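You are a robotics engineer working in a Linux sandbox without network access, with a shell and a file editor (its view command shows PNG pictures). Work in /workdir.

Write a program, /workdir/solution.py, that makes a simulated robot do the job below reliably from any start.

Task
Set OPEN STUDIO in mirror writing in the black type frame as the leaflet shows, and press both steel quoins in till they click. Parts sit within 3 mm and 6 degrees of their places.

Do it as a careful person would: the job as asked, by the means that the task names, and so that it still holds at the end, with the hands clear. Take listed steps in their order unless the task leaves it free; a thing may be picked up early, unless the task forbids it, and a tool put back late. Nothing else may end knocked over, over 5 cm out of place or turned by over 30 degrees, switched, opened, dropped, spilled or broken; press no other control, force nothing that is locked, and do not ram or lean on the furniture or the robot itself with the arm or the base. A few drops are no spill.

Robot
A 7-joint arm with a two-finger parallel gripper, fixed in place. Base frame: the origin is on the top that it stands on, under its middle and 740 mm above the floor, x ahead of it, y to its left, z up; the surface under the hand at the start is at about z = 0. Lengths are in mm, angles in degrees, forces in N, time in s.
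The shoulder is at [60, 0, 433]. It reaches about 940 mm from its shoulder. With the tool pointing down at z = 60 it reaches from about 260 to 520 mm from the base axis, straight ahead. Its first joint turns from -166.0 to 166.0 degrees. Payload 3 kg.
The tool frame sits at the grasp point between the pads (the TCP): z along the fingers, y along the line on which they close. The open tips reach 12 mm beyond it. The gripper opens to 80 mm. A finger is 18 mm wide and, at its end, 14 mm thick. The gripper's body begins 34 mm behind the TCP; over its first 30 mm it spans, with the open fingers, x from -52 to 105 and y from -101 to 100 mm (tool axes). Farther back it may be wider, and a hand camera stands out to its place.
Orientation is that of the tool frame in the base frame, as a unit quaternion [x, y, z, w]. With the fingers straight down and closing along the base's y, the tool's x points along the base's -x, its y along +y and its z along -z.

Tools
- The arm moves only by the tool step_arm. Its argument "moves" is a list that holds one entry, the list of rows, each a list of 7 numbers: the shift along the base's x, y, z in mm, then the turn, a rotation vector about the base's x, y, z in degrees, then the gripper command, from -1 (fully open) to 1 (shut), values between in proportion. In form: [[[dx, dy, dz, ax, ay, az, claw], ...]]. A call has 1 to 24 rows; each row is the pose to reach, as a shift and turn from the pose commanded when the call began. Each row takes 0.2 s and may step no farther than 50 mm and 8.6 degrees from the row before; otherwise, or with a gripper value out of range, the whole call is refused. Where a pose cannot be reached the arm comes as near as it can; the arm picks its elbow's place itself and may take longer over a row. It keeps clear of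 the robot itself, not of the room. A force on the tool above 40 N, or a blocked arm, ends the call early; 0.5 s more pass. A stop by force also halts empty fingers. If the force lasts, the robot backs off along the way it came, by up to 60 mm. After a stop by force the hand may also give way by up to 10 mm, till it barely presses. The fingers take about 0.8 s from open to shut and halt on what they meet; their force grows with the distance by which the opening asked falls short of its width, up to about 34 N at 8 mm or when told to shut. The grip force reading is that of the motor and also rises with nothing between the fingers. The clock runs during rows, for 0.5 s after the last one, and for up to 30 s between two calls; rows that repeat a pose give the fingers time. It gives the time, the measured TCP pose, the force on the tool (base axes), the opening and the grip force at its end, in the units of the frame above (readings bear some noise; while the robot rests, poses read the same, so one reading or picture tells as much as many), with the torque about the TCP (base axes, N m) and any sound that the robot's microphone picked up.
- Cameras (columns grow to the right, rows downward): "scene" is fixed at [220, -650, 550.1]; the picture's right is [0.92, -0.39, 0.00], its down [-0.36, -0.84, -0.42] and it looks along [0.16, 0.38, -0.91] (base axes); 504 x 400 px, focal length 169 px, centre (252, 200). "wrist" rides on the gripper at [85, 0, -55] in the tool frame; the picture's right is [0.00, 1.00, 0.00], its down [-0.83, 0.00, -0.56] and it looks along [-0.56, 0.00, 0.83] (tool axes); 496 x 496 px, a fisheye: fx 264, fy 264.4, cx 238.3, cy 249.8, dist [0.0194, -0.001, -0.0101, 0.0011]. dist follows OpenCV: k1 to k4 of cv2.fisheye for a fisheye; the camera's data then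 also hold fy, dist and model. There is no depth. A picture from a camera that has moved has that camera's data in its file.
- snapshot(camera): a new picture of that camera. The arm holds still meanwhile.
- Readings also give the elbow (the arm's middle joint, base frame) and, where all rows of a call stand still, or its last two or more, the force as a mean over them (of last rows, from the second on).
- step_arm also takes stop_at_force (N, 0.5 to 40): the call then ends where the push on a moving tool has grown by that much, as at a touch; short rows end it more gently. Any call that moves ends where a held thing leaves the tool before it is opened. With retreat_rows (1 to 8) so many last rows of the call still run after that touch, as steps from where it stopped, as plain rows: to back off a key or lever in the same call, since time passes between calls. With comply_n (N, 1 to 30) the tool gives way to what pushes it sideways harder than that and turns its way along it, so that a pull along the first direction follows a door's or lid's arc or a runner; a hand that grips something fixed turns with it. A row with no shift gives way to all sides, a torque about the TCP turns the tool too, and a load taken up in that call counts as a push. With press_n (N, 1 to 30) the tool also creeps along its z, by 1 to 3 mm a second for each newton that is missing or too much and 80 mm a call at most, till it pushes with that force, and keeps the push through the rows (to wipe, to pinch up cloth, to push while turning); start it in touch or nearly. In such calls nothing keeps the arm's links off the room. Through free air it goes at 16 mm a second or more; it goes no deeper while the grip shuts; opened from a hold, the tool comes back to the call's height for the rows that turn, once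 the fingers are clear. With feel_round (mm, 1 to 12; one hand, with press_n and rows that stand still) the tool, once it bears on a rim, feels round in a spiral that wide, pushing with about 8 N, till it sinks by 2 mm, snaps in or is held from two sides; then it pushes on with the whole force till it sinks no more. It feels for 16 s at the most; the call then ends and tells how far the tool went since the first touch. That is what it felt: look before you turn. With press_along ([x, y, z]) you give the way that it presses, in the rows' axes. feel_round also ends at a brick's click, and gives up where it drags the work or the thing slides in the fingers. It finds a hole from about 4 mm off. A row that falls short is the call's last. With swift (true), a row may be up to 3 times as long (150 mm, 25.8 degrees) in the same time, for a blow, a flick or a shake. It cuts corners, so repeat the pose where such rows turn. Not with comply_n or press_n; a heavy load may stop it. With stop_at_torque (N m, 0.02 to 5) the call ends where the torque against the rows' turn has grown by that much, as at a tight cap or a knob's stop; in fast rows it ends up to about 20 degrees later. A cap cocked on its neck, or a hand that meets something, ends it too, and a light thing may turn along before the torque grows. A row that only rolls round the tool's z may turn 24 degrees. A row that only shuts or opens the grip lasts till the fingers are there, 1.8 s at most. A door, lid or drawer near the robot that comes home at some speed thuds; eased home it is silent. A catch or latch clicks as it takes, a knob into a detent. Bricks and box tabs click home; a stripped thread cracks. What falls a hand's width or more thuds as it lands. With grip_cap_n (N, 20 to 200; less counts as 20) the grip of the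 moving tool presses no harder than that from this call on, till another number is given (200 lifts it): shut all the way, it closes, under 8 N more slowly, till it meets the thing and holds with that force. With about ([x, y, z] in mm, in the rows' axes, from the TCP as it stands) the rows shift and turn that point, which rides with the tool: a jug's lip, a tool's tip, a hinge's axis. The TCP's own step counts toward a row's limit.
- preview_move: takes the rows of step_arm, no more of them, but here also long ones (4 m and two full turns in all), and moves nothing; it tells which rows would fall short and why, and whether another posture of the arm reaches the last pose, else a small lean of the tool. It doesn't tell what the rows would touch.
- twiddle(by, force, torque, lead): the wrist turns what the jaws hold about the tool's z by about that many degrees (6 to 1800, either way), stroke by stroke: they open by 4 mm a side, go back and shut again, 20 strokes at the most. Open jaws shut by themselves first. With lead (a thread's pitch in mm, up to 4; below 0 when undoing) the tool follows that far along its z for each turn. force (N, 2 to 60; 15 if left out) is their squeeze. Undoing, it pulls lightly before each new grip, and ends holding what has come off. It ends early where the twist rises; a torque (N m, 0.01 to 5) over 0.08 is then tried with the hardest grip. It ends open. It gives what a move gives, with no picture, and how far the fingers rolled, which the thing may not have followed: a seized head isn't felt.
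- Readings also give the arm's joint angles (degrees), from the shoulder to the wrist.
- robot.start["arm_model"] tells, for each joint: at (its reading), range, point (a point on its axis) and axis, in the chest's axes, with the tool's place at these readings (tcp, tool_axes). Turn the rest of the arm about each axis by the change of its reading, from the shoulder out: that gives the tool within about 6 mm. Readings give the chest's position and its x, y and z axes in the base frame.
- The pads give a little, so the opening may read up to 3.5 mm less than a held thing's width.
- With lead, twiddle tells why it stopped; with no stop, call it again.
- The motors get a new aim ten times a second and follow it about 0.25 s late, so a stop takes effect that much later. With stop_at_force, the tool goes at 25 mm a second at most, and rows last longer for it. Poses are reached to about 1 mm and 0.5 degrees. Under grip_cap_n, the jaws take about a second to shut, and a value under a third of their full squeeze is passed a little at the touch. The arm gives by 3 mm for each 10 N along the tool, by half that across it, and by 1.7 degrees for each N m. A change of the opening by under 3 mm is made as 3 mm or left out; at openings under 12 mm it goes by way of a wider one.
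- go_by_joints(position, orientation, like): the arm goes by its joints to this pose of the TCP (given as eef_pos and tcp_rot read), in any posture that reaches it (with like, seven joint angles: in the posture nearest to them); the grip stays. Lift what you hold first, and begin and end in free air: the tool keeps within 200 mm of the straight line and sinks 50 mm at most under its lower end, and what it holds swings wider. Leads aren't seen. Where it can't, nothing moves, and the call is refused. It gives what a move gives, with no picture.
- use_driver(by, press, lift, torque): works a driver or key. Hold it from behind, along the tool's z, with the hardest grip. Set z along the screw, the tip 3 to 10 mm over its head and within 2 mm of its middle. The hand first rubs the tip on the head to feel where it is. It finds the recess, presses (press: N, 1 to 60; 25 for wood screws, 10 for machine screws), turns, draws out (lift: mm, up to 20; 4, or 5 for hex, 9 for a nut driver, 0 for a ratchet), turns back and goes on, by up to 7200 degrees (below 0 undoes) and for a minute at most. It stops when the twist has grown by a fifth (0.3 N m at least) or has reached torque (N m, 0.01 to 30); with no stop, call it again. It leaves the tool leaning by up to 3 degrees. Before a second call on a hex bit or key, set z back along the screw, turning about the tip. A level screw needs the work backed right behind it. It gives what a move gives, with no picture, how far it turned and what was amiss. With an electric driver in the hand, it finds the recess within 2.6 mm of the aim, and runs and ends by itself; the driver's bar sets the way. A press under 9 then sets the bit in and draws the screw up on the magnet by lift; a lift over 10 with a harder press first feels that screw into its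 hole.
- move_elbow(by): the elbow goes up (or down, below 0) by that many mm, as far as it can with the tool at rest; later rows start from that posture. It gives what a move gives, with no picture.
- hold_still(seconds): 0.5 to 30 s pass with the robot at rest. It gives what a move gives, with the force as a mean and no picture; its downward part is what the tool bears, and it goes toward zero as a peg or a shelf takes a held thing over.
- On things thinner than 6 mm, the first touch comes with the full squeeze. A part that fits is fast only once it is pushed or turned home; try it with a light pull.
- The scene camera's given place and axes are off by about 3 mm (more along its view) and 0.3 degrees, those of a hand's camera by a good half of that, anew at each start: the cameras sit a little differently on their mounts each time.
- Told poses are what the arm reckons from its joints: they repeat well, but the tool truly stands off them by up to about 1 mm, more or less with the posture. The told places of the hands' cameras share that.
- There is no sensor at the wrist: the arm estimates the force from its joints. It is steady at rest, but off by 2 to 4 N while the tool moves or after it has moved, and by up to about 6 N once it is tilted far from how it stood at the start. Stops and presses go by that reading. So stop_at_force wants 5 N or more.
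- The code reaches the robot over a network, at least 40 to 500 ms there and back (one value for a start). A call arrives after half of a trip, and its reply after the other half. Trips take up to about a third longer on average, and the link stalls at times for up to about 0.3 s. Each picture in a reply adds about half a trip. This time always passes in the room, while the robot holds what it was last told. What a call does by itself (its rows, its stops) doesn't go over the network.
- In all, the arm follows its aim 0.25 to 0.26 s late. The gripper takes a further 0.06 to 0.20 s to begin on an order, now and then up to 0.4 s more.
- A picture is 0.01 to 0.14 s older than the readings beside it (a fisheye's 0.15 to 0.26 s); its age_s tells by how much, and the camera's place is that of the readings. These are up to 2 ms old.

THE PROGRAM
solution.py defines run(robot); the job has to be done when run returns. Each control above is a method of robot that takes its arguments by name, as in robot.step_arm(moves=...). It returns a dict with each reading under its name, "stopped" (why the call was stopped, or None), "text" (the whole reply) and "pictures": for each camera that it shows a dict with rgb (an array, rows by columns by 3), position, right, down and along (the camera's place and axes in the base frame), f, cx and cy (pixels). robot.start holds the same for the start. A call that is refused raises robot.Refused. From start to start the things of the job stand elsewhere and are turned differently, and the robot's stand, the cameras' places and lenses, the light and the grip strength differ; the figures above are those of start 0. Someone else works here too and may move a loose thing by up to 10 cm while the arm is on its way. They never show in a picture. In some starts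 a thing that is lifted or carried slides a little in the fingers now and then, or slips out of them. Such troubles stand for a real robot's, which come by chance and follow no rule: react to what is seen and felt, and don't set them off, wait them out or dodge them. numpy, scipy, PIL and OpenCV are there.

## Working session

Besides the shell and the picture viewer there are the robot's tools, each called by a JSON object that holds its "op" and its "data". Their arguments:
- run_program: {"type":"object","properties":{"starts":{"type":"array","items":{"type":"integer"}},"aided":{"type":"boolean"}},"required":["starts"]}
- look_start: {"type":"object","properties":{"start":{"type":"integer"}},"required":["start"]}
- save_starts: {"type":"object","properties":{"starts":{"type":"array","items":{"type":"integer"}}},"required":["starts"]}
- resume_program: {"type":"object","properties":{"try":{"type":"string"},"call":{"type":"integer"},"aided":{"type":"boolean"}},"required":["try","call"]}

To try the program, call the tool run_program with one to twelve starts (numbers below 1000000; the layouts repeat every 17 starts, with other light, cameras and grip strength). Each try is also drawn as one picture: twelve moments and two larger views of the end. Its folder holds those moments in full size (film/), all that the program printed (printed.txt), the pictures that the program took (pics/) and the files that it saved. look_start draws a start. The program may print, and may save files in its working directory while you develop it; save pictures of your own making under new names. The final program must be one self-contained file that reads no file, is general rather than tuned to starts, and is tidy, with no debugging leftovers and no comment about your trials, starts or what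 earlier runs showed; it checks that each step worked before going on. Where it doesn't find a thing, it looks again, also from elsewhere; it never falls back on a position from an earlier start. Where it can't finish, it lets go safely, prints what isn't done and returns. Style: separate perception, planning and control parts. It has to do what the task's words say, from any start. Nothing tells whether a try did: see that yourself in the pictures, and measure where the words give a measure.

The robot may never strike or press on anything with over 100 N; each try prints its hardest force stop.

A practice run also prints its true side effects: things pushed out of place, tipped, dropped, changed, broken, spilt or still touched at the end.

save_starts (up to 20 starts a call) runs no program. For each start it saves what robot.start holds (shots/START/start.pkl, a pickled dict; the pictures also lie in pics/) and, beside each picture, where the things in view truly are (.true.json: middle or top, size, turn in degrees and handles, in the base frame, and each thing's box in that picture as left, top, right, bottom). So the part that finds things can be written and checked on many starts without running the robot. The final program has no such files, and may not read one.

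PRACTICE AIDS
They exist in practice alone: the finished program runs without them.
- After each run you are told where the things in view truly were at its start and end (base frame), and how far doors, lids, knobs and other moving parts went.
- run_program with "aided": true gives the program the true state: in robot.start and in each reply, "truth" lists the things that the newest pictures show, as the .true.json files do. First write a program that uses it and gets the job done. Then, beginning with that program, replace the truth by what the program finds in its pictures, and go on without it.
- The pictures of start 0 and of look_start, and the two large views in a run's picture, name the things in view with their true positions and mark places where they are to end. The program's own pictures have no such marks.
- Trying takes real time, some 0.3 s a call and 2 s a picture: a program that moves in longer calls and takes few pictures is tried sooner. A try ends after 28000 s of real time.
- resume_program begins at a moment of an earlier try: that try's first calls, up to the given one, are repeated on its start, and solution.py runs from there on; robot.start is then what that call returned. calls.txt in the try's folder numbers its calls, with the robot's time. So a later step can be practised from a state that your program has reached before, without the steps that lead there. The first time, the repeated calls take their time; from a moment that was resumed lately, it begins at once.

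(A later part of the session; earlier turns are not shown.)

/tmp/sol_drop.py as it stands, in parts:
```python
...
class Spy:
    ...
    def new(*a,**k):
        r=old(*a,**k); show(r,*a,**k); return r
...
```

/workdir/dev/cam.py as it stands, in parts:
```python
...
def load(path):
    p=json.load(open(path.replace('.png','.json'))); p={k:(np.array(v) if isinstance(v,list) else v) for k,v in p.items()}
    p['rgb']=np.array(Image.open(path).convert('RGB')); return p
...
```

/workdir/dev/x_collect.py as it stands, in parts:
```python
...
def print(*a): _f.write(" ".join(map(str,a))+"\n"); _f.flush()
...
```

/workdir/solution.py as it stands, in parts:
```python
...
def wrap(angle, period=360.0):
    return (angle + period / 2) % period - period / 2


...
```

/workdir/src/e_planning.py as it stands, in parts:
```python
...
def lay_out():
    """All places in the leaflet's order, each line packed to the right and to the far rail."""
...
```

View /workdir/runs/052_start350/film.png

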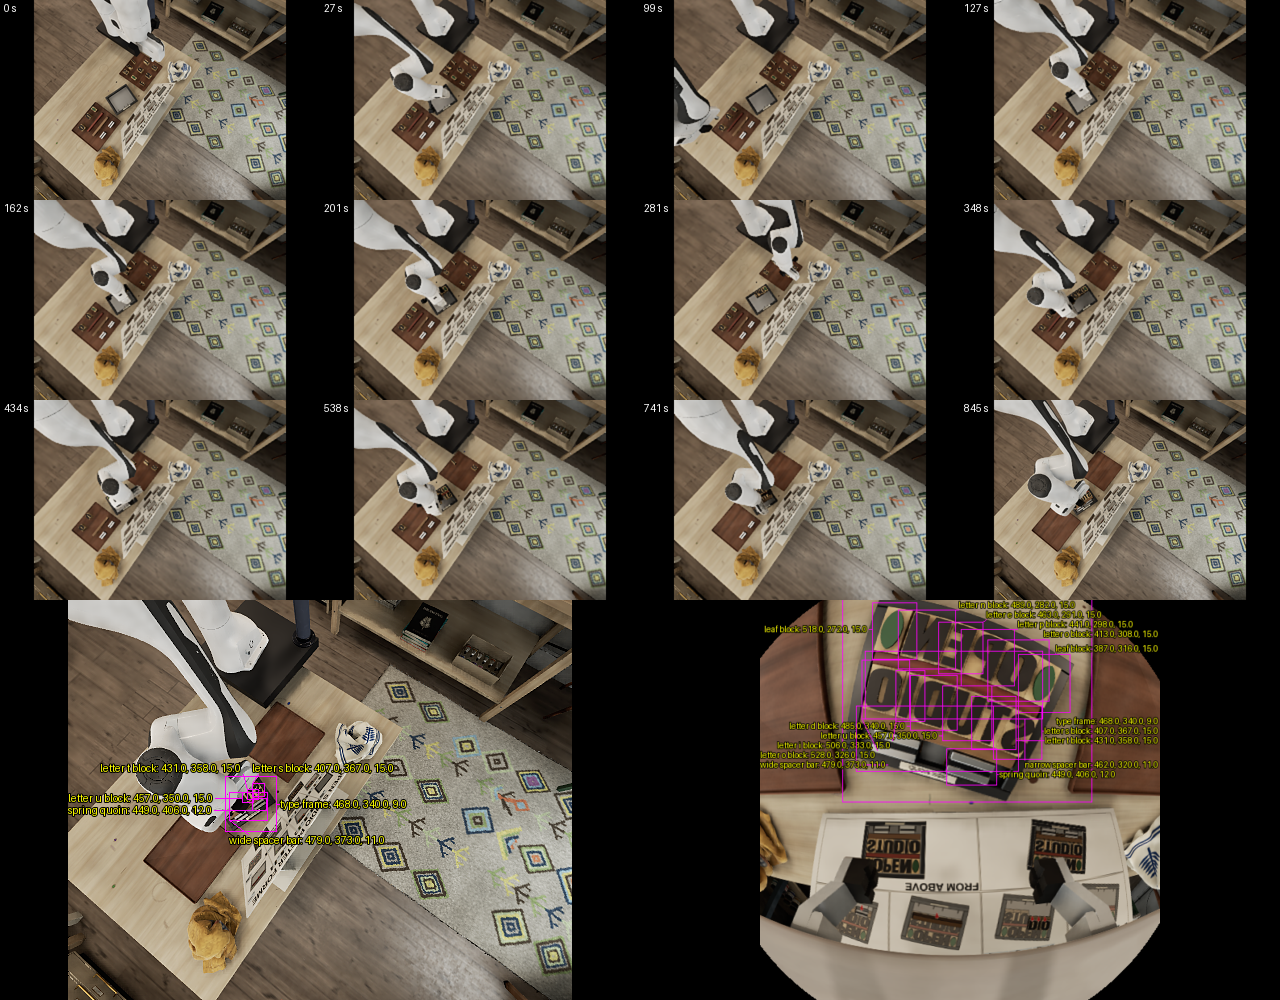

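```bash
cd /workdir && ls runs/052_start350 && ls runs/052_start350/pics | tail -4 && ls runs/052_start350/film && for d in runs/052_*; do echo "$d: $(tail -1 $d/printed.txt) | $(ls $d/pics/*.png | tail -1)"; done; cat runs/052_start350/calls.txt | tail -12 | cut -c1-200
```

```text
calls.txt
film
film.png
pics
printed.txt
solution.py
590_wrist.json
590_wrist.png
594_wrist.json
594_wrist.png
00_0s.png
01_27s.png
02_99s.png
03_127s.png
04_162s.png
05_201s.png
06_281s.png
07_348s.png
08_434s.png
09_538s.png
10_741s.png
11_845s.png
runs/052_start337: OPEN STUDIO is set and both quoins have clicked. | runs/052_start337/pics/683_wrist.png
runs/052_start338: OPEN STUDIO is set and both quoins have clicked. | runs/052_start338/pics/636_wrist.png
runs/052_start340: OPEN STUDIO is set and both quoins have clicked. | runs/052_start340/pics/566_wrist.png
runs/052_start342: OPEN STUDIO is set and both quoins have clicked. | runs/052_start342/pics/578_wrist.png
runs/052_start344: OPEN STUDIO is set and both quoins have clicked. | runs/052_start344/pics/598_wrist.png
runs/052_start346: OPEN STUDIO is set and both quoins have clicked. | runs/052_start346/pics/669_wrist.png
runs/052_start347: OPEN STUDIO is set and both quoins have clicked. | runs/052_start347/pics/584_wrist.png
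runs/052_start348: OPEN STUDIO is set and both quoins have clicked. | runs/052_start348/pics/668_wrist.png
runs/052_start349: OPEN STUDIO is set and both quoins have clicked. | runs/052_start349/pics/613_wrist.png
runs/052_start350: OPEN STUDIO is set and both quoins have clicked. | runs/052_start350/pics/594_wrist.png
runs/052_start352: OPEN STUDIO is set and both quoins have clicked. | runs/052_start352/pics/570_wrist.png
runs/052_start354: OPEN STUDIO is set and both quoins have clicked. | runs/052_start354/pics/606_wrist.png
536 829.9 s step_arm
537 832.4 s step_arm
538 833.3 s step_arm
539 836.3 s step_arm
540 837.3 s step_arm
541 838.9 s step_arm
542 839.0 s snapshot
543 841.5 s step_arm
544 841.7 s preview_move
545 843.1 s step_arm
546 843.1 s snapshot
547 845.0 s step_arm
```

```bash
cd /workdir && cat > /tmp/mont.py <<'EOF'
import numpy as np, cv2, json, glob
from PIL import Image, ImageDraw
fr={337:(98,534,44),338:(330,-83,-88),340:(311,-456,-89),342:(449,275,97),344:(338,-458,165),346:(472,310,-80),347:(462,343,1),348:(333,-152,-87),349:(451,-36,49),350:(468,340,161),352:(458,-45,35),354:(98,534,44)}
tiles=[]
for s,(x,y,a) in fr.items():
    p=sorted(glob.glob(f'runs/052_start{s}/pics/*_wrist.png'))[-1]
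    c=json.load(open(p[:-4]+'.json')); im=np.array(Image.open(p).convert('RGB'))
    if s==337: print(c.keys())
    u,v=np.meshgrid(np.arange(-105,105,0.5),np.arange(90,-90,-0.5))
    t=np.radians(a); P=np.stack([x+u*np.cos(t)-v*np.sin(t),y+u*np.sin(t)+v*np.cos(t),0*u+22],-1)-np.array(c['position'])
    X,Y,Z=[P@np.array(c[k]) for k in('right','down','along')]
    r=np.hypot(X,Y); th=np.arctan2(r,Z); k=c['dist']; td=th*(1+k[0]*th**2+k[1]*th**4+k[2]*th**6+k[3]*th**8)
    mx=c['f']*td*X/r+c['cx']; my=c['fy']*td*Y/r+c['cy']
    o=cv2.remap(im,mx.astype('f4'),my.astype('f4'),cv2.INTER_CUBIC)
    o=(255*(o/255.)**0.75).astype('u1')
    I=Image.fromarray(o); ImageDraw.Draw(I).text((4,4),str(s),fill=(255,0,0)); tiles.append(np.array(I))
M=np.vstack([np.hstack(tiles[i:i+4]) for i in (0,4,8)])
Image.fromarray(M).save('v/end052.png')
EOF
python3 /tmp/mont.py; sed -n 1,60p src/d_planning.py; grep -n "def lay_out" -A32 src/*.py | cut -c1-140 | head -50
```

```text
dict_keys(['position', 'right', 'down', 'along', 'f', 'cx', 'cy', 'fy', 'dist', 'model', 'age_s'])


# ======================================================================================
# Planning: reach and routes
# ======================================================================================

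WRIST_BACK, WRIST_OFFSET = 207.0, 88.0   # from the TCP back to the wrist, and sideways to its joint
ARM_SPAN = (208.0, 708.0)                # from the shoulder to that joint
UPPER_ARM, FOREARM, FOREARM_CRANK = 326.6, 392.8, 12.1
LEAST_BEND = -30.0                       # between the forearm and the tool
TWIST_MIDDLE, TWIST_RANGE = -45.0, 170.0   # the last joint, helped by the elbow near its ends
# Room to spare: a plan has some, so that it outlasts a closer look; a guarded move needs less.
ROOMY, PLANNED, SNUG, TIGHT = 7.0, 1.2, 0.0, -1.5


def tool_pose(position, heading=0.0, lean=0.0):
    """Fingers down. At heading 0 they close along y, with the camera at -x; a lean turns the
    hand about the line of closing, camera side down."""
    return make_pose(position, heading) @ turned((0, -lean, 0)) @ np.diag([-1.0, 1, -1, 1])


def lean_of(pose):
    """The angle between the fingers and straight down."""
    return np.degrees(np.arctan2(np.hypot(*pose[:2, 2]), -pose[2, 2]))


def wrist_of(poses):
    return poses[..., :3, 3] - WRIST_BACK * poses[..., :3, 2] - SHOULDER


def bearing_of(poses):
    wrist = wrist_of(poses)
    return np.degrees(np.arctan2(wrist[..., 1], wrist[..., 0]))


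def twist_of(poses):
    """About how far the last joint stands from the middle of its range."""
    heading = np.degrees(np.arctan2(-poses[..., 0, 1], poses[..., 1, 1]))
    return wrap(bearing_of(poses) - heading - TWIST_MIDDLE)


def in_reach(poses, spare=0.0):
    """Whether the arm reaches each pose, with `spare` mm and twice as many degrees to spare.
    With nothing to spare, the wrist may have to turn over."""
    wrist, along = wrist_of(poses), poses[..., :3, 2]
    level = unit(wrist * (1, 1, 0))
    ahead = np.sum(level * along, -1)
    joint = wrist - WRIST_OFFSET * unit(level - along * ahead[..., None])
    span = np.linalg.norm(joint, axis=-1)
    cosine = (span ** 2 + FOREARM ** 2 - UPPER_ARM ** 2) / (2 * span * FOREARM)
    bend = np.degrees(np.arcsin(joint[..., 2] / span) - np.arccos(np.clip(cosine, -1, 1))
                      - np.arctan2(along[..., 2], ahead)) - FOREARM_CRANK
    return ((span > ARM_SPAN[0] + spare) & (span < ARM_SPAN[1] - spare)
            & (abs(twist_of(poses)) < TWIST_RANGE - 2 * spare)
            & ((bend > LEAST_BEND) | (spare <= 0)))


def strain(pose):
    """A cost for a last joint that is near an end of its range."""
    return 10 * max(0.0, abs(twist_of(pose)) - 145)
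src/e_planning.py:30:def lay_out():
src/e_planning.py-31-    """All places in the leaflet's order, each line packed to the right and to the far rail."""
src/e_planning.py-32-    places, y = [], FRAME_INNER[1]
src/e_planning.py-33-    for letters, spacer in LINES:
src/e_planning.py-34-        x = FRAME_INNER[0]
src/e_planning.py-35-        for kind in letters:
src/e_planning.py-36-            home = make_pose((x - SIZE[kind][0] / 2, y - BLOCK_DEPTH / 2, BED))
src/e_planning.py-37-            places.append(Place(kind, home, (19, 25, 31, 36) if spacer == NARROW else (19, 21, 23)))
src/e_planning.py-38-            x -= SIZE[kind][0]
src/e_planning.py-39-        places[-1].play = x + FRAME_INNER[0]
src/e_planning.py-40-        places[-1].setbacks += (46, 52, 58) if spacer == NARROW else ()
src/e_planning.py-41-        y -= BLOCK_DEPTH + SIZE[spacer][1]
src/e_planning.py-42-        home = make_pose((0, y + SIZE[spacer][1] / 2, BED))
src/e_planning.py-43-        places.append(Place(spacer, home, (24, 32, 40, 48)) if spacer == NARROW else
src/e_planning.py-44-                      Place(spacer, home, (2.5,), drops=(12.6, 14, 16)))
src/e_planning.py-45-    middle = (y - FRAME_INNER[1]) / 2
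src/e_planning.py-46-    return places + [Place(QUOIN, make_pose((x, middle, BED)), (0.7, 0.7, -0.1, 1.5))
src/e_planning.py-47-                     for x in (QUOIN_X, -QUOIN_X)]
src/e_planning.py-48-
src/e_planning.py-49-
src/e_planning.py-50-def misplacement(bench, part, place):
src/e_planning.py-51-    """How far a part lies from a place, along the frame's axes, and by how much it is turned."""
src/e_planning.py-52-    error = inverse(bench.frame @ place.home) @ part.pose
src/e_planning.py-53-    return error[:3, 3], wrap(yaw_of(error), 180 if part.kind in REVERSIBLE else 360)
src/e_planning.py-54-
src/e_planning.py-55-
src/e_planning.py-56-def is_home(bench, part, place):
src/e_planning.py-57-    """Whether a part lies at a place. Until it has been pushed twice, it must lie very near."""
src/e_planning.py-58-    (x, y, z), turn = misplacement(bench, part, place)
src/e_planning.py-59-    slack = 4.0 if place.kind == QUOIN else (1.0, 1.5, 2.6)[min(place.pushed, 2)]
src/e_planning.py-60-    return (part.kind == place.kind and abs(x + place.play / 2) < 3 and -slack < y < 4
src/e_planning.py-61-            and abs(z) < 3 and abs(turn) < 4)
src/e_planning.py-62-
```

View /workdir/v/end052.png

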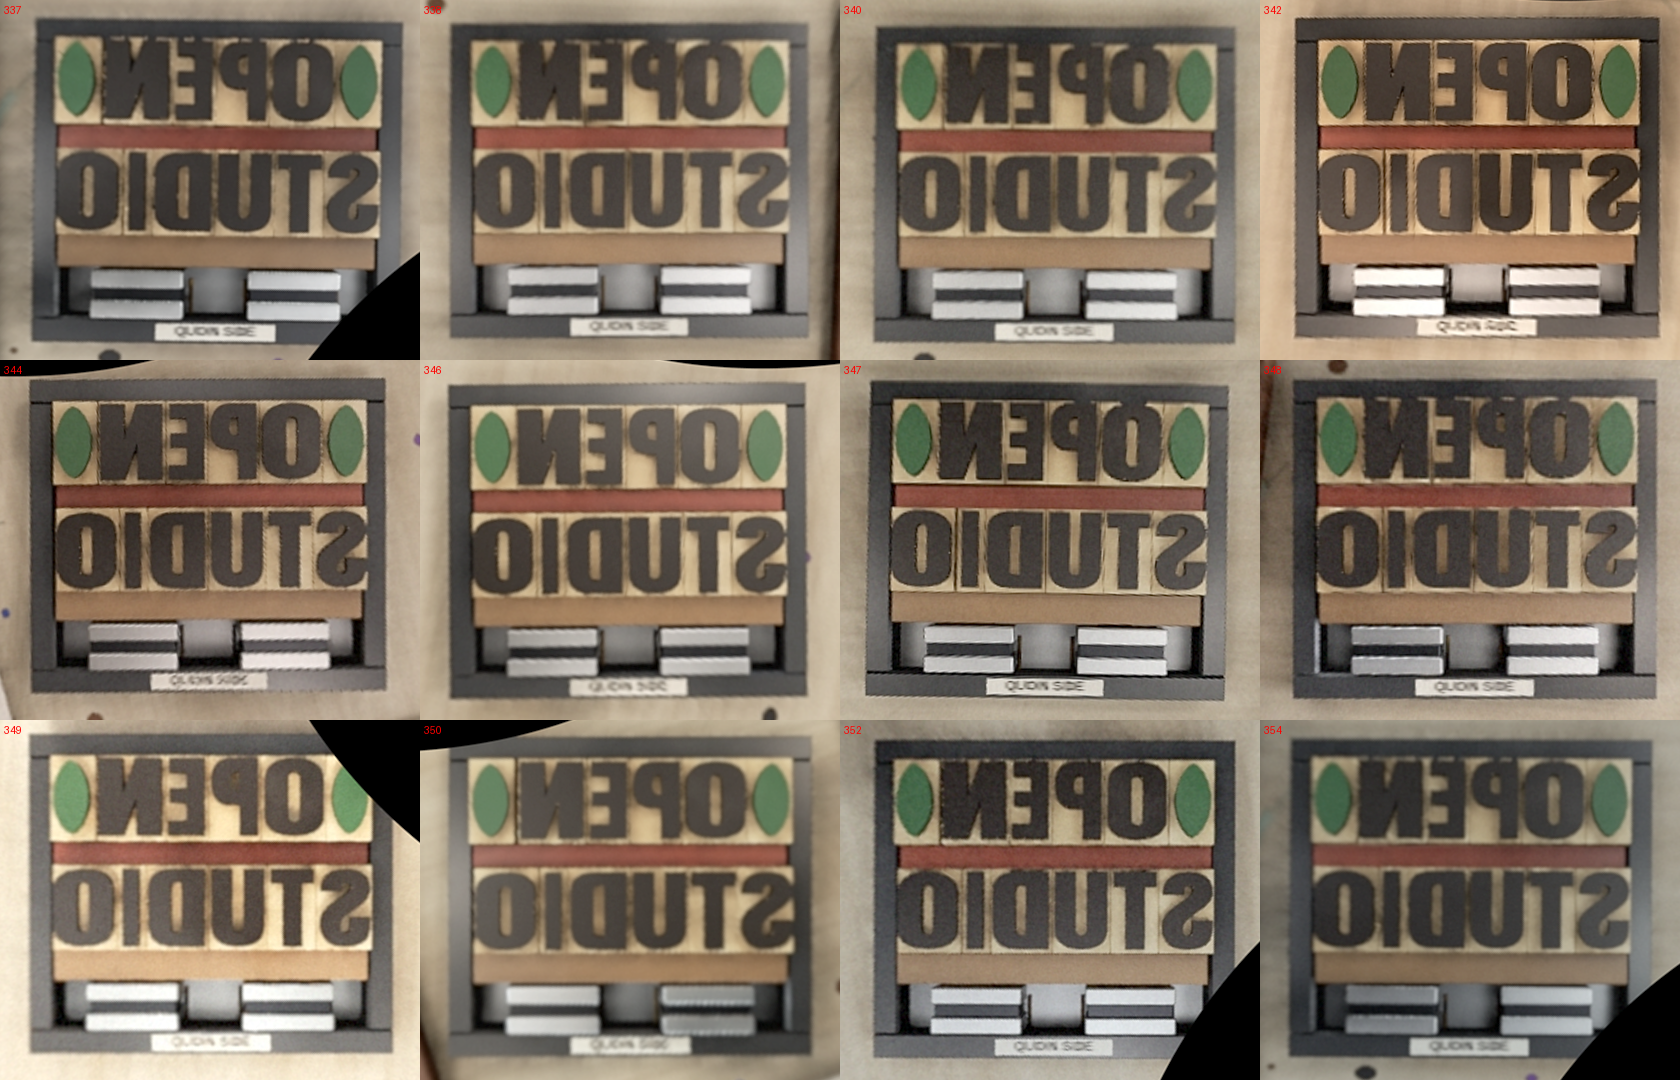

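```bash
cd /workdir && cat > /tmp/meas.py <<'EOF'
import numpy as np, importlib.util
sp=importlib.util.spec_from_file_location('s','/workdir/solution.py'); s=importlib.util.module_from_spec(sp); import sys; sys.modules['s']=s; sp.loader.exec_module(s)
D={
337:"98 534 44;115 616 44;95 597 44;74 577 44;57 561 44;37 542 44;16 522 44;151 575 44;132 557 44;113 539 44;91 518 44;75 503 44;58 487 -136;84 549 44;123 508 44;166 520 43",
338:"330 -83 -88;380 -150 -88;379 -123 -88;378 -94 -88;377 -70 -88;376 -42 -88;375 -14 -88;326 -150 -88;325 -124 -88;324 -98 -88;323 -68 -88;322 -46 92;321 -22 -88;351 -83 -88;295 -84 -88;275 -124 -88",
340:"311 -456 -89;360 -524 -89;360 -497 -89;359 -468 -89;359 -445 -89;358 -417 -89;358 -388 -89;306 -523 -89;306 -497 -89;305 -470 -89;305 -441 -89;304 -418 -89;304 -395 -89;332 -456 -89;276 -457 -89;255 -496 -90",
342:"449 275 97;393 337 -83;396 310 -83;400 281 97;403 258 97;406 231 97;409 202 97;447 341 97;450 316 97;453 289 97;457 260 97;459 237 97;462 214 97;428 272 97;484 279 -83;500 320 -83",
344:"338 -458 165;260 -487 165;286 -494 165;314 -502 165;337 -508 165;363 -515 165;391 -522 -15;276 -436 165;301 -442 165;326 -449 165;355 -457 165;377 -462 165;399 -468 165;332 -478 -15;347 -424 -15;315 -394 -15",
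346:"472 310 -80;531 251 -80;527 278 -80;521 306 -80;517 329 -80;512 356 -80;507 384 100;478 244 -80;473 269 -80;468 295 -80;463 324 -80;459 346 -80;455 369 100;493 313 100;437 303 100;423 261 -80",
347:"462 343 1;530 392 1;503 391 1;474 391 1;450 391 1;423 391 1;394 390 1;528 338 1;502 337 1;476 337 1;446 337 1;424 337 1;399 336 -179;462 364 1;462 308 0;501 287 0",
348:"333 -152 -87;385 -218 -87;383 -191 -87;382 -162 -87;381 -139 -87;379 -111 -87;378 -83 -87;331 -219 -87;329 -193 -87;328 -167 -87;326 -137 -87;325 -114 -87;324 -91 -87;354 -151 -87;298 -155 -87;279 -194 -87",
349:"451 -36 49;460 47 -131;442 27 -131;423 5 49;407 -13 49;389 -34 49;371 -56 49;499 10 49;482 -9 49;465 -29 49;445 -52 49;431 -69 -131;415 -86 -131;435 -22 49;478 -59 49;519 -44 49",
350:"468 340 161;387 316 -19;413 308 -19;441 298 161;463 291 161;489 282 161;518 272 -19;407 367 161;431 358 161;457 350 161;485 340 161;506 333 -19;528 326 161;462 320 -19;479 373 -19;449 406 -19",
352:"458 -45 35;487 34 -145;464 18 -145;440 2 35;421 -12 35;398 -28 35;374 -44 35;516 -12 35;494 -27 35;473 -42 35;448 -59 35;430 -72 -145;411 -85 -145;446 -27 35;477 -74 35;522 -69 35",
354:"98 534 44;114 616 44;95 597 44;74 577 44;57 561 44;37 542 44;16 522 44;150 576 44;131 558 44;112 539 44;91 519 44;75 503 44;58 487 -136;83 549 44;123 509 44;165 520 44"}
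P=s.lay_out(); order=[0,1,2,3,4,5,7,8,9,10,11,12,6,13,14]
print([P[i].kind for i in order], s.REVERSIBLE)
for k,t in D.items():
    A=np.array([[float(x) for x in r.split()] for r in t.split(';')]); f=A[0]; a=np.radians(f[2])
    R=np.array([[np.cos(a),np.sin(a)],[-np.sin(a),np.cos(a)]])
    e=[np.hypot(*(R@(r[:2]-f[:2])-P[i].home[:2,3])) for r,i in zip(A[1:],order)]
    tn=[abs(s.wrap(r[2]-f[2],180 if P[i].kind in s.REVERSIBLE else 360)) for r,i in zip(A[1:],order)]
    print(k,'max off %.1f mm (%s), max turn %.0f'%(max(e),P[order[int(np.argmax(e))]].kind,max(tn)))
EOF
python3 /tmp/meas.py; cmp solution.py runs/052_start350/solution.py && echo same; cp solution.py final_052.py; grep -n "clicked" src/f_control.py src/e_planning.py; grep -n "def is_done" -A8 src/e_planning.py; grep -c "#" solution.py; grep -n -E "^import|^from|print\(" solution.py
```

```text
['leaf', 'O', 'P', 'E', 'N', 'leaf', 'S', 'T', 'U', 'D', 'I', 'O', 'narrow spacer', 'wide spacer', 'quoin'] {'leaf', 'O', 'narrow spacer', 'I', 'quoin', 'wide spacer'}
337 max off 1.7 mm (quoin), max turn 1
338 max off 1.1 mm (I), max turn 0
340 max off 1.1 mm (quoin), max turn 1
342 max off 1.2 mm (O), max turn 0
344 max off 1.2 mm (E), max turn 0
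346 max off 1.5 mm (quoin), max turn 0
347 max off 2.1 mm (O), max turn 1
348 max off 1.2 mm (wide spacer), max turn 0
349 max off 0.9 mm (quoin), max turn 0
350 max off 2.5 mm (leaf), max turn 0
352 max off 1.8 mm (leaf), max turn 0
354 max off 1.0 mm (quoin), max turn 0
same
src/f_control.py:23:        self.clicked, self.pose = False, None
src/f_control.py:32:        self.clicked |= any(sound in str(reply.get("heard")) for sound in ("snap", "click"))
64:def is_done(bench, place):
65-    return (any(is_home(bench, part, place) for part in bench.parts)
66-            and (place.locked or place.kind != QUOIN))
67-
68-
69-def seat(bench, place):
70-    """Take the part that lies at a finished place to lie just so."""
71-    for part in bench.parts:
72-        if is_done(bench, place) and is_home(bench, part, place):
71
7:from collections import Counter
8:from contextlib import suppress
9:from copy import copy
10:from dataclasses import dataclass, replace
11:from functools import cache
12:from itertools import islice, product
14:import cv2
15:import numpy as np
16:from scipy.spatial.transform import Rotation
2254:                    print(f"Trying again, as {trouble}.")
2283:        print(f"Stopped: {trouble}.")
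2286:    print("Not done: " + ", ".join(place.kind for place in undone) if undone else
```

{"op": "run_program", "data": {"starts": [643,456,320]}}

```text
start 643: the program ran to its end; ended at 943 s after 622 calls; force stops 0; side effects: none; picture: runs/053_start643/film.png
truly, at the start (base frame, mm): type frame middle [99.0, 534.0, 9.0], turned 44.0 degrees; leaf block middle [-25.0, 421.0, 17.0], turned 45.0 degrees; letter o block middle [-81.0, 364.0, 17.0], turned 44.0 degrees; letter p block middle [-6.0, 317.0, 17.0], turned 0.0 degrees; letter e block middle [-81.0, 477.0, 17.0], turned 49.0 degrees; letter n block middle [-138.0, 421.0, 17.0], turned 40.0 degrees; leaf block middle [290.0, 615.0, 17.0], turned 45.0 degrees; letter s block middle [32.0, 364.0, 17.0], turned 49.0 degrees; letter t block middle [-138.0, 308.0, 17.0], turned 41.0 degrees; letter u block middle [423.0, 629.0, 12.0], turned -67.0 degrees; letter d block middle [-194.0, 364.0, 17.0], turned 46.0 degrees; letter i block middle [-81.0, 251.0, 17.0], turned 40.0 degrees; letter o block middle [404.0, 730.0, 17.0], turned 163.0 degrees; narrow spacer bar middle [290.0, 707.0, 13.0], turned 45.0 degrees; wide spacer bar middle [255.0, 742.0, 13.0], turned 45.0 degrees; spring quoin middle [177.0, 742.0, 14.0], turned 45.0 degrees
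truly, at the end (base frame, mm): type frame middle [97.0, 534.0, 9.0], turned 43.0 degrees; leaf block middle [114.0, 616.0, 15.0], turned 43.0 degrees; letter o block middle [95.0, 597.0, 15.0], turned 43.0 degrees; letter p block middle [73.0, 577.0, 15.0], turned 43.0 degrees; letter e block middle [56.0, 561.0, 15.0], turned 43.0 degrees; letter n block middle [36.0, 542.0, 15.0], turned 43.0 degrees; leaf block middle [15.0, 522.0, 15.0], turned 43.0 degrees; letter s block middle [150.0, 575.0, 15.0], turned 43.0 degrees; letter t block middle [131.0, 557.0, 15.0], turned 43.0 degrees; letter u block middle [112.0, 539.0, 15.0], turned 43.0 degrees; letter d block middle [90.0, 519.0, 15.0], turned 43.0 degrees; letter i block middle [74.0, 503.0, 15.0], turned 43.0 degrees; letter o block middle [57.0, 487.0, 15.0], turned -137.0 degrees; narrow spacer bar middle [83.0, 549.0, 11.0], turned 43.0 degrees; wide spacer bar middle [122.0, 508.0, 11.0], turned 43.0 degrees; spring quoin middle [164.0, 519.0, 12.0], turned 43.0 degrees
Trying again, as the quoin part met something in the frame.
OPEN STUDIO is set and both quoins have clicked.

start 456: the program ran to its end; ended at 1061 s after 553 calls; force stops 0; side effects: none; picture: runs/053_start456/film.png
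truly, at the start (base frame, mm): type frame middle [99.0, 534.0, 9.0], turned 44.0 degrees; leaf block middle [-25.0, 421.0, 17.0], turned 45.0 degrees; letter o block middle [-81.0, 364.0, 17.0], turned 44.0 degrees; letter p block middle [-6.0, 317.0, 17.0], turned 0.0 degrees; letter e block middle [-81.0, 477.0, 17.0], turned 49.0 degrees; letter n block middle [-138.0, 421.0, 17.0], turned 40.0 degrees; leaf block middle [290.0, 615.0, 17.0], turned 45.0 degrees; letter s block middle [32.0, 364.0, 17.0], turned 49.0 degrees; letter t block middle [-138.0, 308.0, 17.0], turned 41.0 degrees; letter u block middle [423.0, 629.0, 12.0], turned -67.0 degrees; letter d block middle [-194.0, 364.0, 17.0], turned 46.0 degrees; letter i block middle [-81.0, 251.0, 17.0], turned 40.0 degrees; letter o block middle [404.0, 730.0, 17.0], turned 163.0 degrees; narrow spacer bar middle [290.0, 707.0, 13.0], turned 45.0 degrees; wide spacer bar middle [255.0, 742.0, 13.0], turned 45.0 degrees; spring quoin middle [177.0, 742.0, 14.0], turned 45.0 degrees
truly, at the end (base frame, mm): type frame middle [99.0, 534.0, 9.0], turned 44.0 degrees; leaf block middle [115.0, 616.0, 15.0], turned 44.0 degrees; letter o block middle [96.0, 597.0, 15.0], turned 44.0 degrees; letter p block middle [75.0, 577.0, 15.0], turned 44.0 degrees; letter e block middle [58.0, 561.0, 15.0], turned 44.0 degrees; letter n block middle [38.0, 542.0, 15.0], turned 44.0 degrees; leaf block middle [17.0, 522.0, 15.0], turned 44.0 degrees; letter s block middle [151.0, 575.0, 15.0], turned 44.0 degrees; letter t block middle [132.0, 557.0, 15.0], turned 44.0 degrees; letter u block middle [113.0, 539.0, 15.0], turned 44.0 degrees; letter d block middle [92.0, 519.0, 15.0], turned 44.0 degrees; letter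 i block middle [76.0, 503.0, 15.0], turned 44.0 degrees; letter o block middle [59.0, 487.0, 15.0], turned -136.0 degrees; narrow spacer bar middle [85.0, 550.0, 11.0], turned 44.0 degrees; wide spacer bar middle [123.0, 509.0, 11.0], turned 44.0 degrees; spring quoin middle [166.0, 520.0, 12.0], turned 43.0 degrees
OPEN STUDIO is set and both quoins have clicked.

start 320: the program ran to its end; ended at 881 s after 564 calls; force stops 0; side effects: none; picture: runs/053_start320/film.png
truly, at the start (base frame, mm): type frame middle [99.0, 534.0, 9.0], turned 44.0 degrees; leaf block middle [-25.0, 421.0, 17.0], turned 45.0 degrees; letter o block middle [-81.0, 364.0, 17.0], turned 44.0 degrees; letter p block middle [-6.0, 317.0, 17.0], turned 0.0 degrees; letter e block middle [-81.0, 477.0, 17.0], turned 49.0 degrees; letter n block middle [-138.0, 421.0, 17.0], turned 40.0 degrees; leaf block middle [290.0, 615.0, 17.0], turned 45.0 degrees; letter s block middle [32.0, 364.0, 17.0], turned 49.0 degrees; letter t block middle [-138.0, 308.0, 17.0], turned 41.0 degrees; letter u block middle [423.0, 629.0, 12.0], turned -67.0 degrees; letter d block middle [-194.0, 364.0, 17.0], turned 46.0 degrees; letter i block middle [-81.0, 251.0, 17.0], turned 40.0 degrees; letter o block middle [404.0, 730.0, 17.0], turned 163.0 degrees; narrow spacer bar middle [290.0, 707.0, 13.0], turned 45.0 degrees; wide spacer bar middle [255.0, 742.0, 13.0], turned 45.0 degrees; spring quoin middle [177.0, 742.0, 14.0], turned 45.0 degrees
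truly, at the end (base frame, mm): type frame middle [98.0, 534.0, 9.0], turned 44.0 degrees; leaf block middle [114.0, 616.0, 15.0], turned 44.0 degrees; letter o block middle [94.0, 598.0, 15.0], turned 44.0 degrees; letter p block middle [73.0, 577.0, 15.0], turned 44.0 degrees; letter e block middle [56.0, 561.0, 15.0], turned 44.0 degrees; letter n block middle [36.0, 542.0, 15.0], turned 44.0 degrees; leaf block middle [16.0, 522.0, 15.0], turned 44.0 degrees; letter s block middle [150.0, 576.0, 15.0], turned 44.0 degrees; letter t block middle [131.0, 558.0, 15.0], turned 44.0 degrees; letter u block middle [112.0, 539.0, 15.0], turned 44.0 degrees; letter d block middle [90.0, 519.0, 15.0], turned 44.0 degrees; letter i block middle [74.0, 503.0, 15.0], turned 44.0 degrees; letter o block middle [57.0, 487.0, 15.0], turned -136.0 degrees; narrow spacer bar middle [83.0, 550.0, 11.0], turned 44.0 degrees; wide spacer bar middle [122.0, 509.0, 11.0], turned 44.0 degrees; spring quoin middle [165.0, 520.0, 12.0], turned 44.0 degrees
OPEN STUDIO is set and both quoins have clicked.
```

```bash
cd /workdir && cat runs/052_start337/printed.txt | head -20; grep -n snapshot runs/052_start337/calls.txt | awk '{printf "%s:%s ", $1,$2} END{print ""}' | cut -c1-1800; ls runs/052_start337/pics | grep png | tr '\n' ' ' | cut -c1-1800
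```

```text
Trying again, as the narrow spacer part was not where it had been.
Trying again, as the fingers met something beside the narrow spacer part.
Trying again, as the fingers met something beside the narrow spacer part.
Trying again, as the fingers met something beside the narrow spacer part.
Trying again, as the fingers met something beside the narrow spacer part.
Trying again, as the fingers met something beside the narrow spacer part.
OPEN STUDIO is set and both quoins have clicked.
4:4:6.3 8:8:17.4 13:13:25.3 16:16:28.9 21:21:36.7 25:25:40.9 28:28:56.2 31:31:71.2 35:35:82.8 40:40:105.9 48:48:118.1 55:55:128.1 65:65:142.6 69:69:148.9 77:77:161.3 84:84:171.3 94:94:185.5 98:98:191.8 106:106:203.5 113:113:213.5 123:123:227.9 128:128:233.9 136:136:245.0 143:143:255.0 153:153:269.0 158:158:275.5 166:166:287.0 173:173:297.1 183:183:310.5 188:188:317.5 195:195:329.0 205:205:342.5 214:214:356.0 218:218:361.9 222:222:372.7 227:227:383.4 231:231:387.9 235:235:392.5 239:239:427.8 248:248:444.3 257:257:461.1 266:266:478.3 275:275:496.2 283:283:513.5 293:293:528.6 298:298:533.7 305:305:544.6 310:310:551.5 320:320:566.2 324:324:571.0 332:332:582.6 339:339:592.7 349:349:606.0 354:354:614.0 362:362:628.1 369:369:638.0 379:379:651.2 383:383:657.6 391:391:670.3 398:398:680.2 408:408:693.7 413:413:700.4 421:421:713.1 428:428:722.9 438:438:736.4 443:443:746.7 454:454:763.9 465:465:775.0 473:473:788.6 480:480:798.5 490:490:812.1 495:495:818.8 506:506:835.5 511:511:842.0 518:518:853.0 528:528:866.7 537:537:878.6 541:541:884.0 548:548:894.4 553:553:900.6 562:562:914.3 567:567:919.5 574:574:930.1 579:579:936.7 587:587:946.9 593:593:956.5 603:603:971.6 607:607:977.2 615:615:989.4 620:620:996.3 629:629:1007.3 633:633:1011.7 
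000_scene.png 000_wrist.png 005_wrist.png 010_wrist.png 016_wrist.png 020_wrist.png 026_wrist.png 031_wrist.png 035_wrist.png 039_wrist.png 044_wrist.png 050_wrist.png 060_wrist.png 068_wrist.png 080_wrist.png 085_wrist.png 094_wrist.png 102_wrist.png 114_wrist.png 118_wrist.png 127_wrist.png 135_wrist.png 146_wrist.png 152_wrist.png 161_wrist.png 168_wrist.png 179_wrist.png 185_wrist.png 194_wrist.png 201_wrist.png 212_wrist.png 217_wrist.png 225_wrist.png 236_wrist.png 245_wrist.png 250_wrist.png 254_wrist.png 260_wrist.png 264_wrist.png 268_wrist.png 273_wrist.png 282_wrist.png 292_wrist.png 302_wrist.png 311_wrist.png 320_wrist.png 331_wrist.png 336_wrist.png 343_wrist.png 348_wrist.png 359_wrist.png 363_wrist.png 371_wrist.png 379_wrist.png 389_wrist.png 394_wrist.png 403_wrist.png 410_wrist.png 421_wrist.png 425_wrist.png 433_wrist.png 440_wrist.png 451_wrist.png 456_wrist.png 464_wrist.png 471_wrist.png 482_wrist.png 487_wrist.png 499_wrist.png 510_wrist.png 518_wrist.png 525_wrist.png 536_wrist.png 541_wrist.png 552_wrist.png 557_wrist.png 565_wrist.png 575_wrist.png 584_wrist.png 588_wrist.png 596_wrist.png 601_wrist.png 610_wrist.png 615_wrist.png 622_wrist.png 627_wrist.png 636_wrist.png 642_wrist.png 652_wrist.png 656_wrist.png 664_wrist.png 670_wrist.png 679_wrist.png 683_wrist.png 
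```

```bash
cd /workdir && python3 - <<'EOF'
from PIL import Image, ImageDraw
import json, numpy as np
ns=[254,260,264,268,273,282,292,302,311,320,331,336]
M=Image.new('RGB',(4*400,3*400))
for i,n in enumerate(ns):
    p=f'runs/052_start337/pics/{n:03d}_wrist'
    I=Image.open(p+'.png').convert('RGB').resize((400,400)); c=json.load(open(p+'.json'))
    ImageDraw.Draw(I).text((4,4),f"{n} {np.round(c['position'])}",fill=(255,0,0)); M.paste(I,(i%4*400,i//4*400))
M.save('v/s337.png')
EOF
grep -n "def untried_first" -A8 src/e_planning.py; grep -n "failed" src/*.py | cut -c1-140; sed -n 66,200p src/c_bench.py
```

```text
371:def untried_first(part, options):
372-    """Grips in their order, but those last that have already failed on this part."""
373-    def failures(grip):
374-        return sum(np.array_equal(grip.hold, hold) for hold in part.failed)
375-
376-    return sorted(islice(options, 30), key=failures) if part.failed else options
377-
378-
379-def free_spots(bench, kind, obstacles, step, margin):
src/c_bench.py:13:    failed: tuple = ()     # holds in which it could not be taken or set down
src/e_planning.py:372:    """Grips in their order, but those last that have already failed on this part."""
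src/e_planning.py:374:        return sum(np.array_equal(grip.hold, hold) for hold in part.failed)
src/e_planning.py:376:    return sorted(islice(options, 30), key=failures) if part.failed else options
src/g_job.py:243:            part.failed += (grip.hold,)
src/g_job.py:253:            raise Trouble(f"the grip on the {part.kind} part failed")
src/g_job.py:447:                self.held.failed += (self.grip.hold,)

    def track_frame(self, view):
        """Refit the frame in a close view. Gives False if the view shows that it is not there."""
        hiders = self.furniture() + self.bodies()
        fit = fit_pose([view], frame_shape, self.frame, ON_TABLE, hiders)
        if fit.support > 0.5:
            self.move_frame(fit.pose)
        return max(fit.support, fit.agreeing) > 0.5 or fit.seen < 0.25

    def track_trays(self, view):
        """Take a new pose for a tray that a view clearly shows to have moved."""
        hiders = self.furniture() + self.bodies()
        for index, tray in enumerate(self.trays):
            fit = fit_tray(view, tray, hiders)
            if fit.support > 0.85 and fit.seen > 0.5 and distance(fit.pose, tray) > 7:
                self.trays[index] = fit.pose

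    def judge(self, view, kind, guess, hiders, span):
        """A part fitted near a guess, and that fit."""
        fit = fit_part(view, kind, guess, hiders, span)
        pose = make_pose((*fit.pose[:2, 3], guess[2, 3]), yaw_of(fit.pose))
        return Part(kind, pose, fit.support * likeness(view, kind, fit.pose, hiders)), fit

    def review(self, view, focus=None):
        """Refit the part in focus and those that are close and well in view; look for those
        that are gone. Gives the parts that were where they had been."""
        confirmed, lost = [], []
        fixed = self.furniture() + FRAME_BODY.at(self.frame).grown(-1)
        for part in self.parts:
            slant = distance(part.pose, view.pose) / (view.eye[2] - TYPE_HEIGHT)
            if slant > 1.3 and part is not focus:
                continue
            hiders = fixed + self.bodies(without=part).grown(-1.5)
            seen = edges_in_view(view, part_shape(part.kind), part.pose, hiders)[1]
            if seen < (0.4 if part is focus else 0.6):
                continue
            found, fit = self.judge(view, part.kind, part.pose, hiders, (4, 4, 0))
            if found.quality > 0.35 or (part is focus and fit.support > 0.65):
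                if not part.seated or distance(found.pose, part.pose) > 4.5:
                    part.pose, part.seated = found.pose, False
                part.quality = max(found.quality, part.quality)
                confirmed.append(part)
            elif fit.support < 0.65 and seen > 0.6:
                lost.append(part)
        for part in lost:
            self.forget(part)
        if lost:
            self.discover(view, self.missing())
        return confirmed

    def locate_fallen(self, views, kind):
        """A missing part at any tilt near where it was last seen, or None."""
        hiders = self.furniture() + (FRAME_BODY.at(self.frame) + self.bodies()).grown(-1)
        solids = TABLE + FRAME_WALLS.at(self.frame) + self.bodies()

        def has_room(pose, slack):
            return not solid(kind).grown(-slack).at(pose).overlaps(solids).any()

        finds, point = [], self.last_seen[kind][:3, 3]
        for guesses, refine in ((guess_tilted(views, kind, point), fit_tilted),
                                (guess_toppled(views, kind, point), fit_toppled)):
            for guess in islice((guess for guess in guesses if has_room(guess, 6)), 30):
                fit, alike = refine(views, kind, guess, hiders)
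                if fit.seen > 0.5 and has_room(fit.pose, 3):
                    finds.append(Part(kind, fit.pose, fit.support * alike))
        return max((part for part in finds if part.quality > 0.5), default=None,
                   key=lambda part: part.quality)

    def rests(self, pose):
        """Whether a part at this pose stands on the surface under it."""
        return (pose[2, 2] > np.cos(np.radians(5))
                and abs(pose[2, 3] - self.floor(pose[:3, 3])) < 2.5)

    def settled(self, pose):
        """The upright pose on the surface under a pose."""
        return make_pose((*pose[:2, 3], self.floor(pose[:3, 3])), yaw_of(pose))

    def forget(self, part):
        """Drop a part that is not where it was; unless that is old news, search from there on."""
        self.parts.remove(part)
        if part.kind not in self.last_seen or distance(self.last_seen[part.kind], part.pose) > 20:
            away = np.hypot(*(self.spots - part.pose[:3, 3])[:, :2].T)
            self.looks = np.where(away < 150, away / 150 - 1, self.looks)
        self.last_seen[part.kind] = part.pose

    def next_spot(self):
        """The spot that is most worth a look."""
        index = np.argmin(self.looks)
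        self.looks[index] += 1
        return self.spots[index]

    def against_frame(self, view, point):
        """Whether a point outside the frame has the frame's dark wall behind it in a view."""
        behind = view.eye + (point - view.eye) * view.eye[2] / (view.eye[2] - point[2])
        return (not self.in_frame(point)
                and FRAME_BODY.at(self.frame).grown(2).hide(view.eye, behind[None])[0])

    def discover(self, view, kinds):
        """Look for parts of these kinds all over a view; better finds replace worse ones."""
        finds, hiders = [], self.furniture()
        self.looks += ramp(np.hypot(*(self.spots - view.eye)[:, :2].T) / view.eye[2], 0.7, 0.2)
        for kind, top in guess_parts(view, kinds, hiders):
            point = top[:3, 3]
            for _ in range(2):
                floor = self.floor(point)
                point = view.eye + (top[:3, 3] - view.eye) * (
                    (floor + min(SIZE[kind][2], 21.5) - view.eye[2]) / (top[2, 3] - view.eye[2]))
            if kind == "I" and self.against_frame(view, point):   # that wall looks much the same
                continue
            for flip in (0, 180) if kind in NEARLY_REVERSIBLE else (0,):
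                guess = make_pose((*point[:2], floor), yaw_of(top) + flip)
                span = (24, 7, 0) if kind in SPACERS else (4, 4, 0)
                part, fit = self.judge(view, kind, guess, hiders, span)
                if kind in NEARLY_REVERSIBLE:   # in doubt, it lies the way it did, or the tray does
                    turn = yaw_of(part.pose) - yaw_of(self.last_seen.get(kind, self.trays[0]))
                    part.quality += NEARLY_REVERSIBLE[kind] * (abs(wrap(turn)) < 90)
                if part.quality > 0.55 and fit.seen > 0.8:
                    finds.append(part)
        known, self.parts = self.parts, []
        for part in sorted(known + finds, key=lambda part: -part.quality):
            core = part.body().grown(-2.5)
            others = self.bodies() + FRAME_WALLS.at(self.frame)
            if part.kind in self.missing() and not core.overlaps(others).any():
                self.parts.append(part)
```

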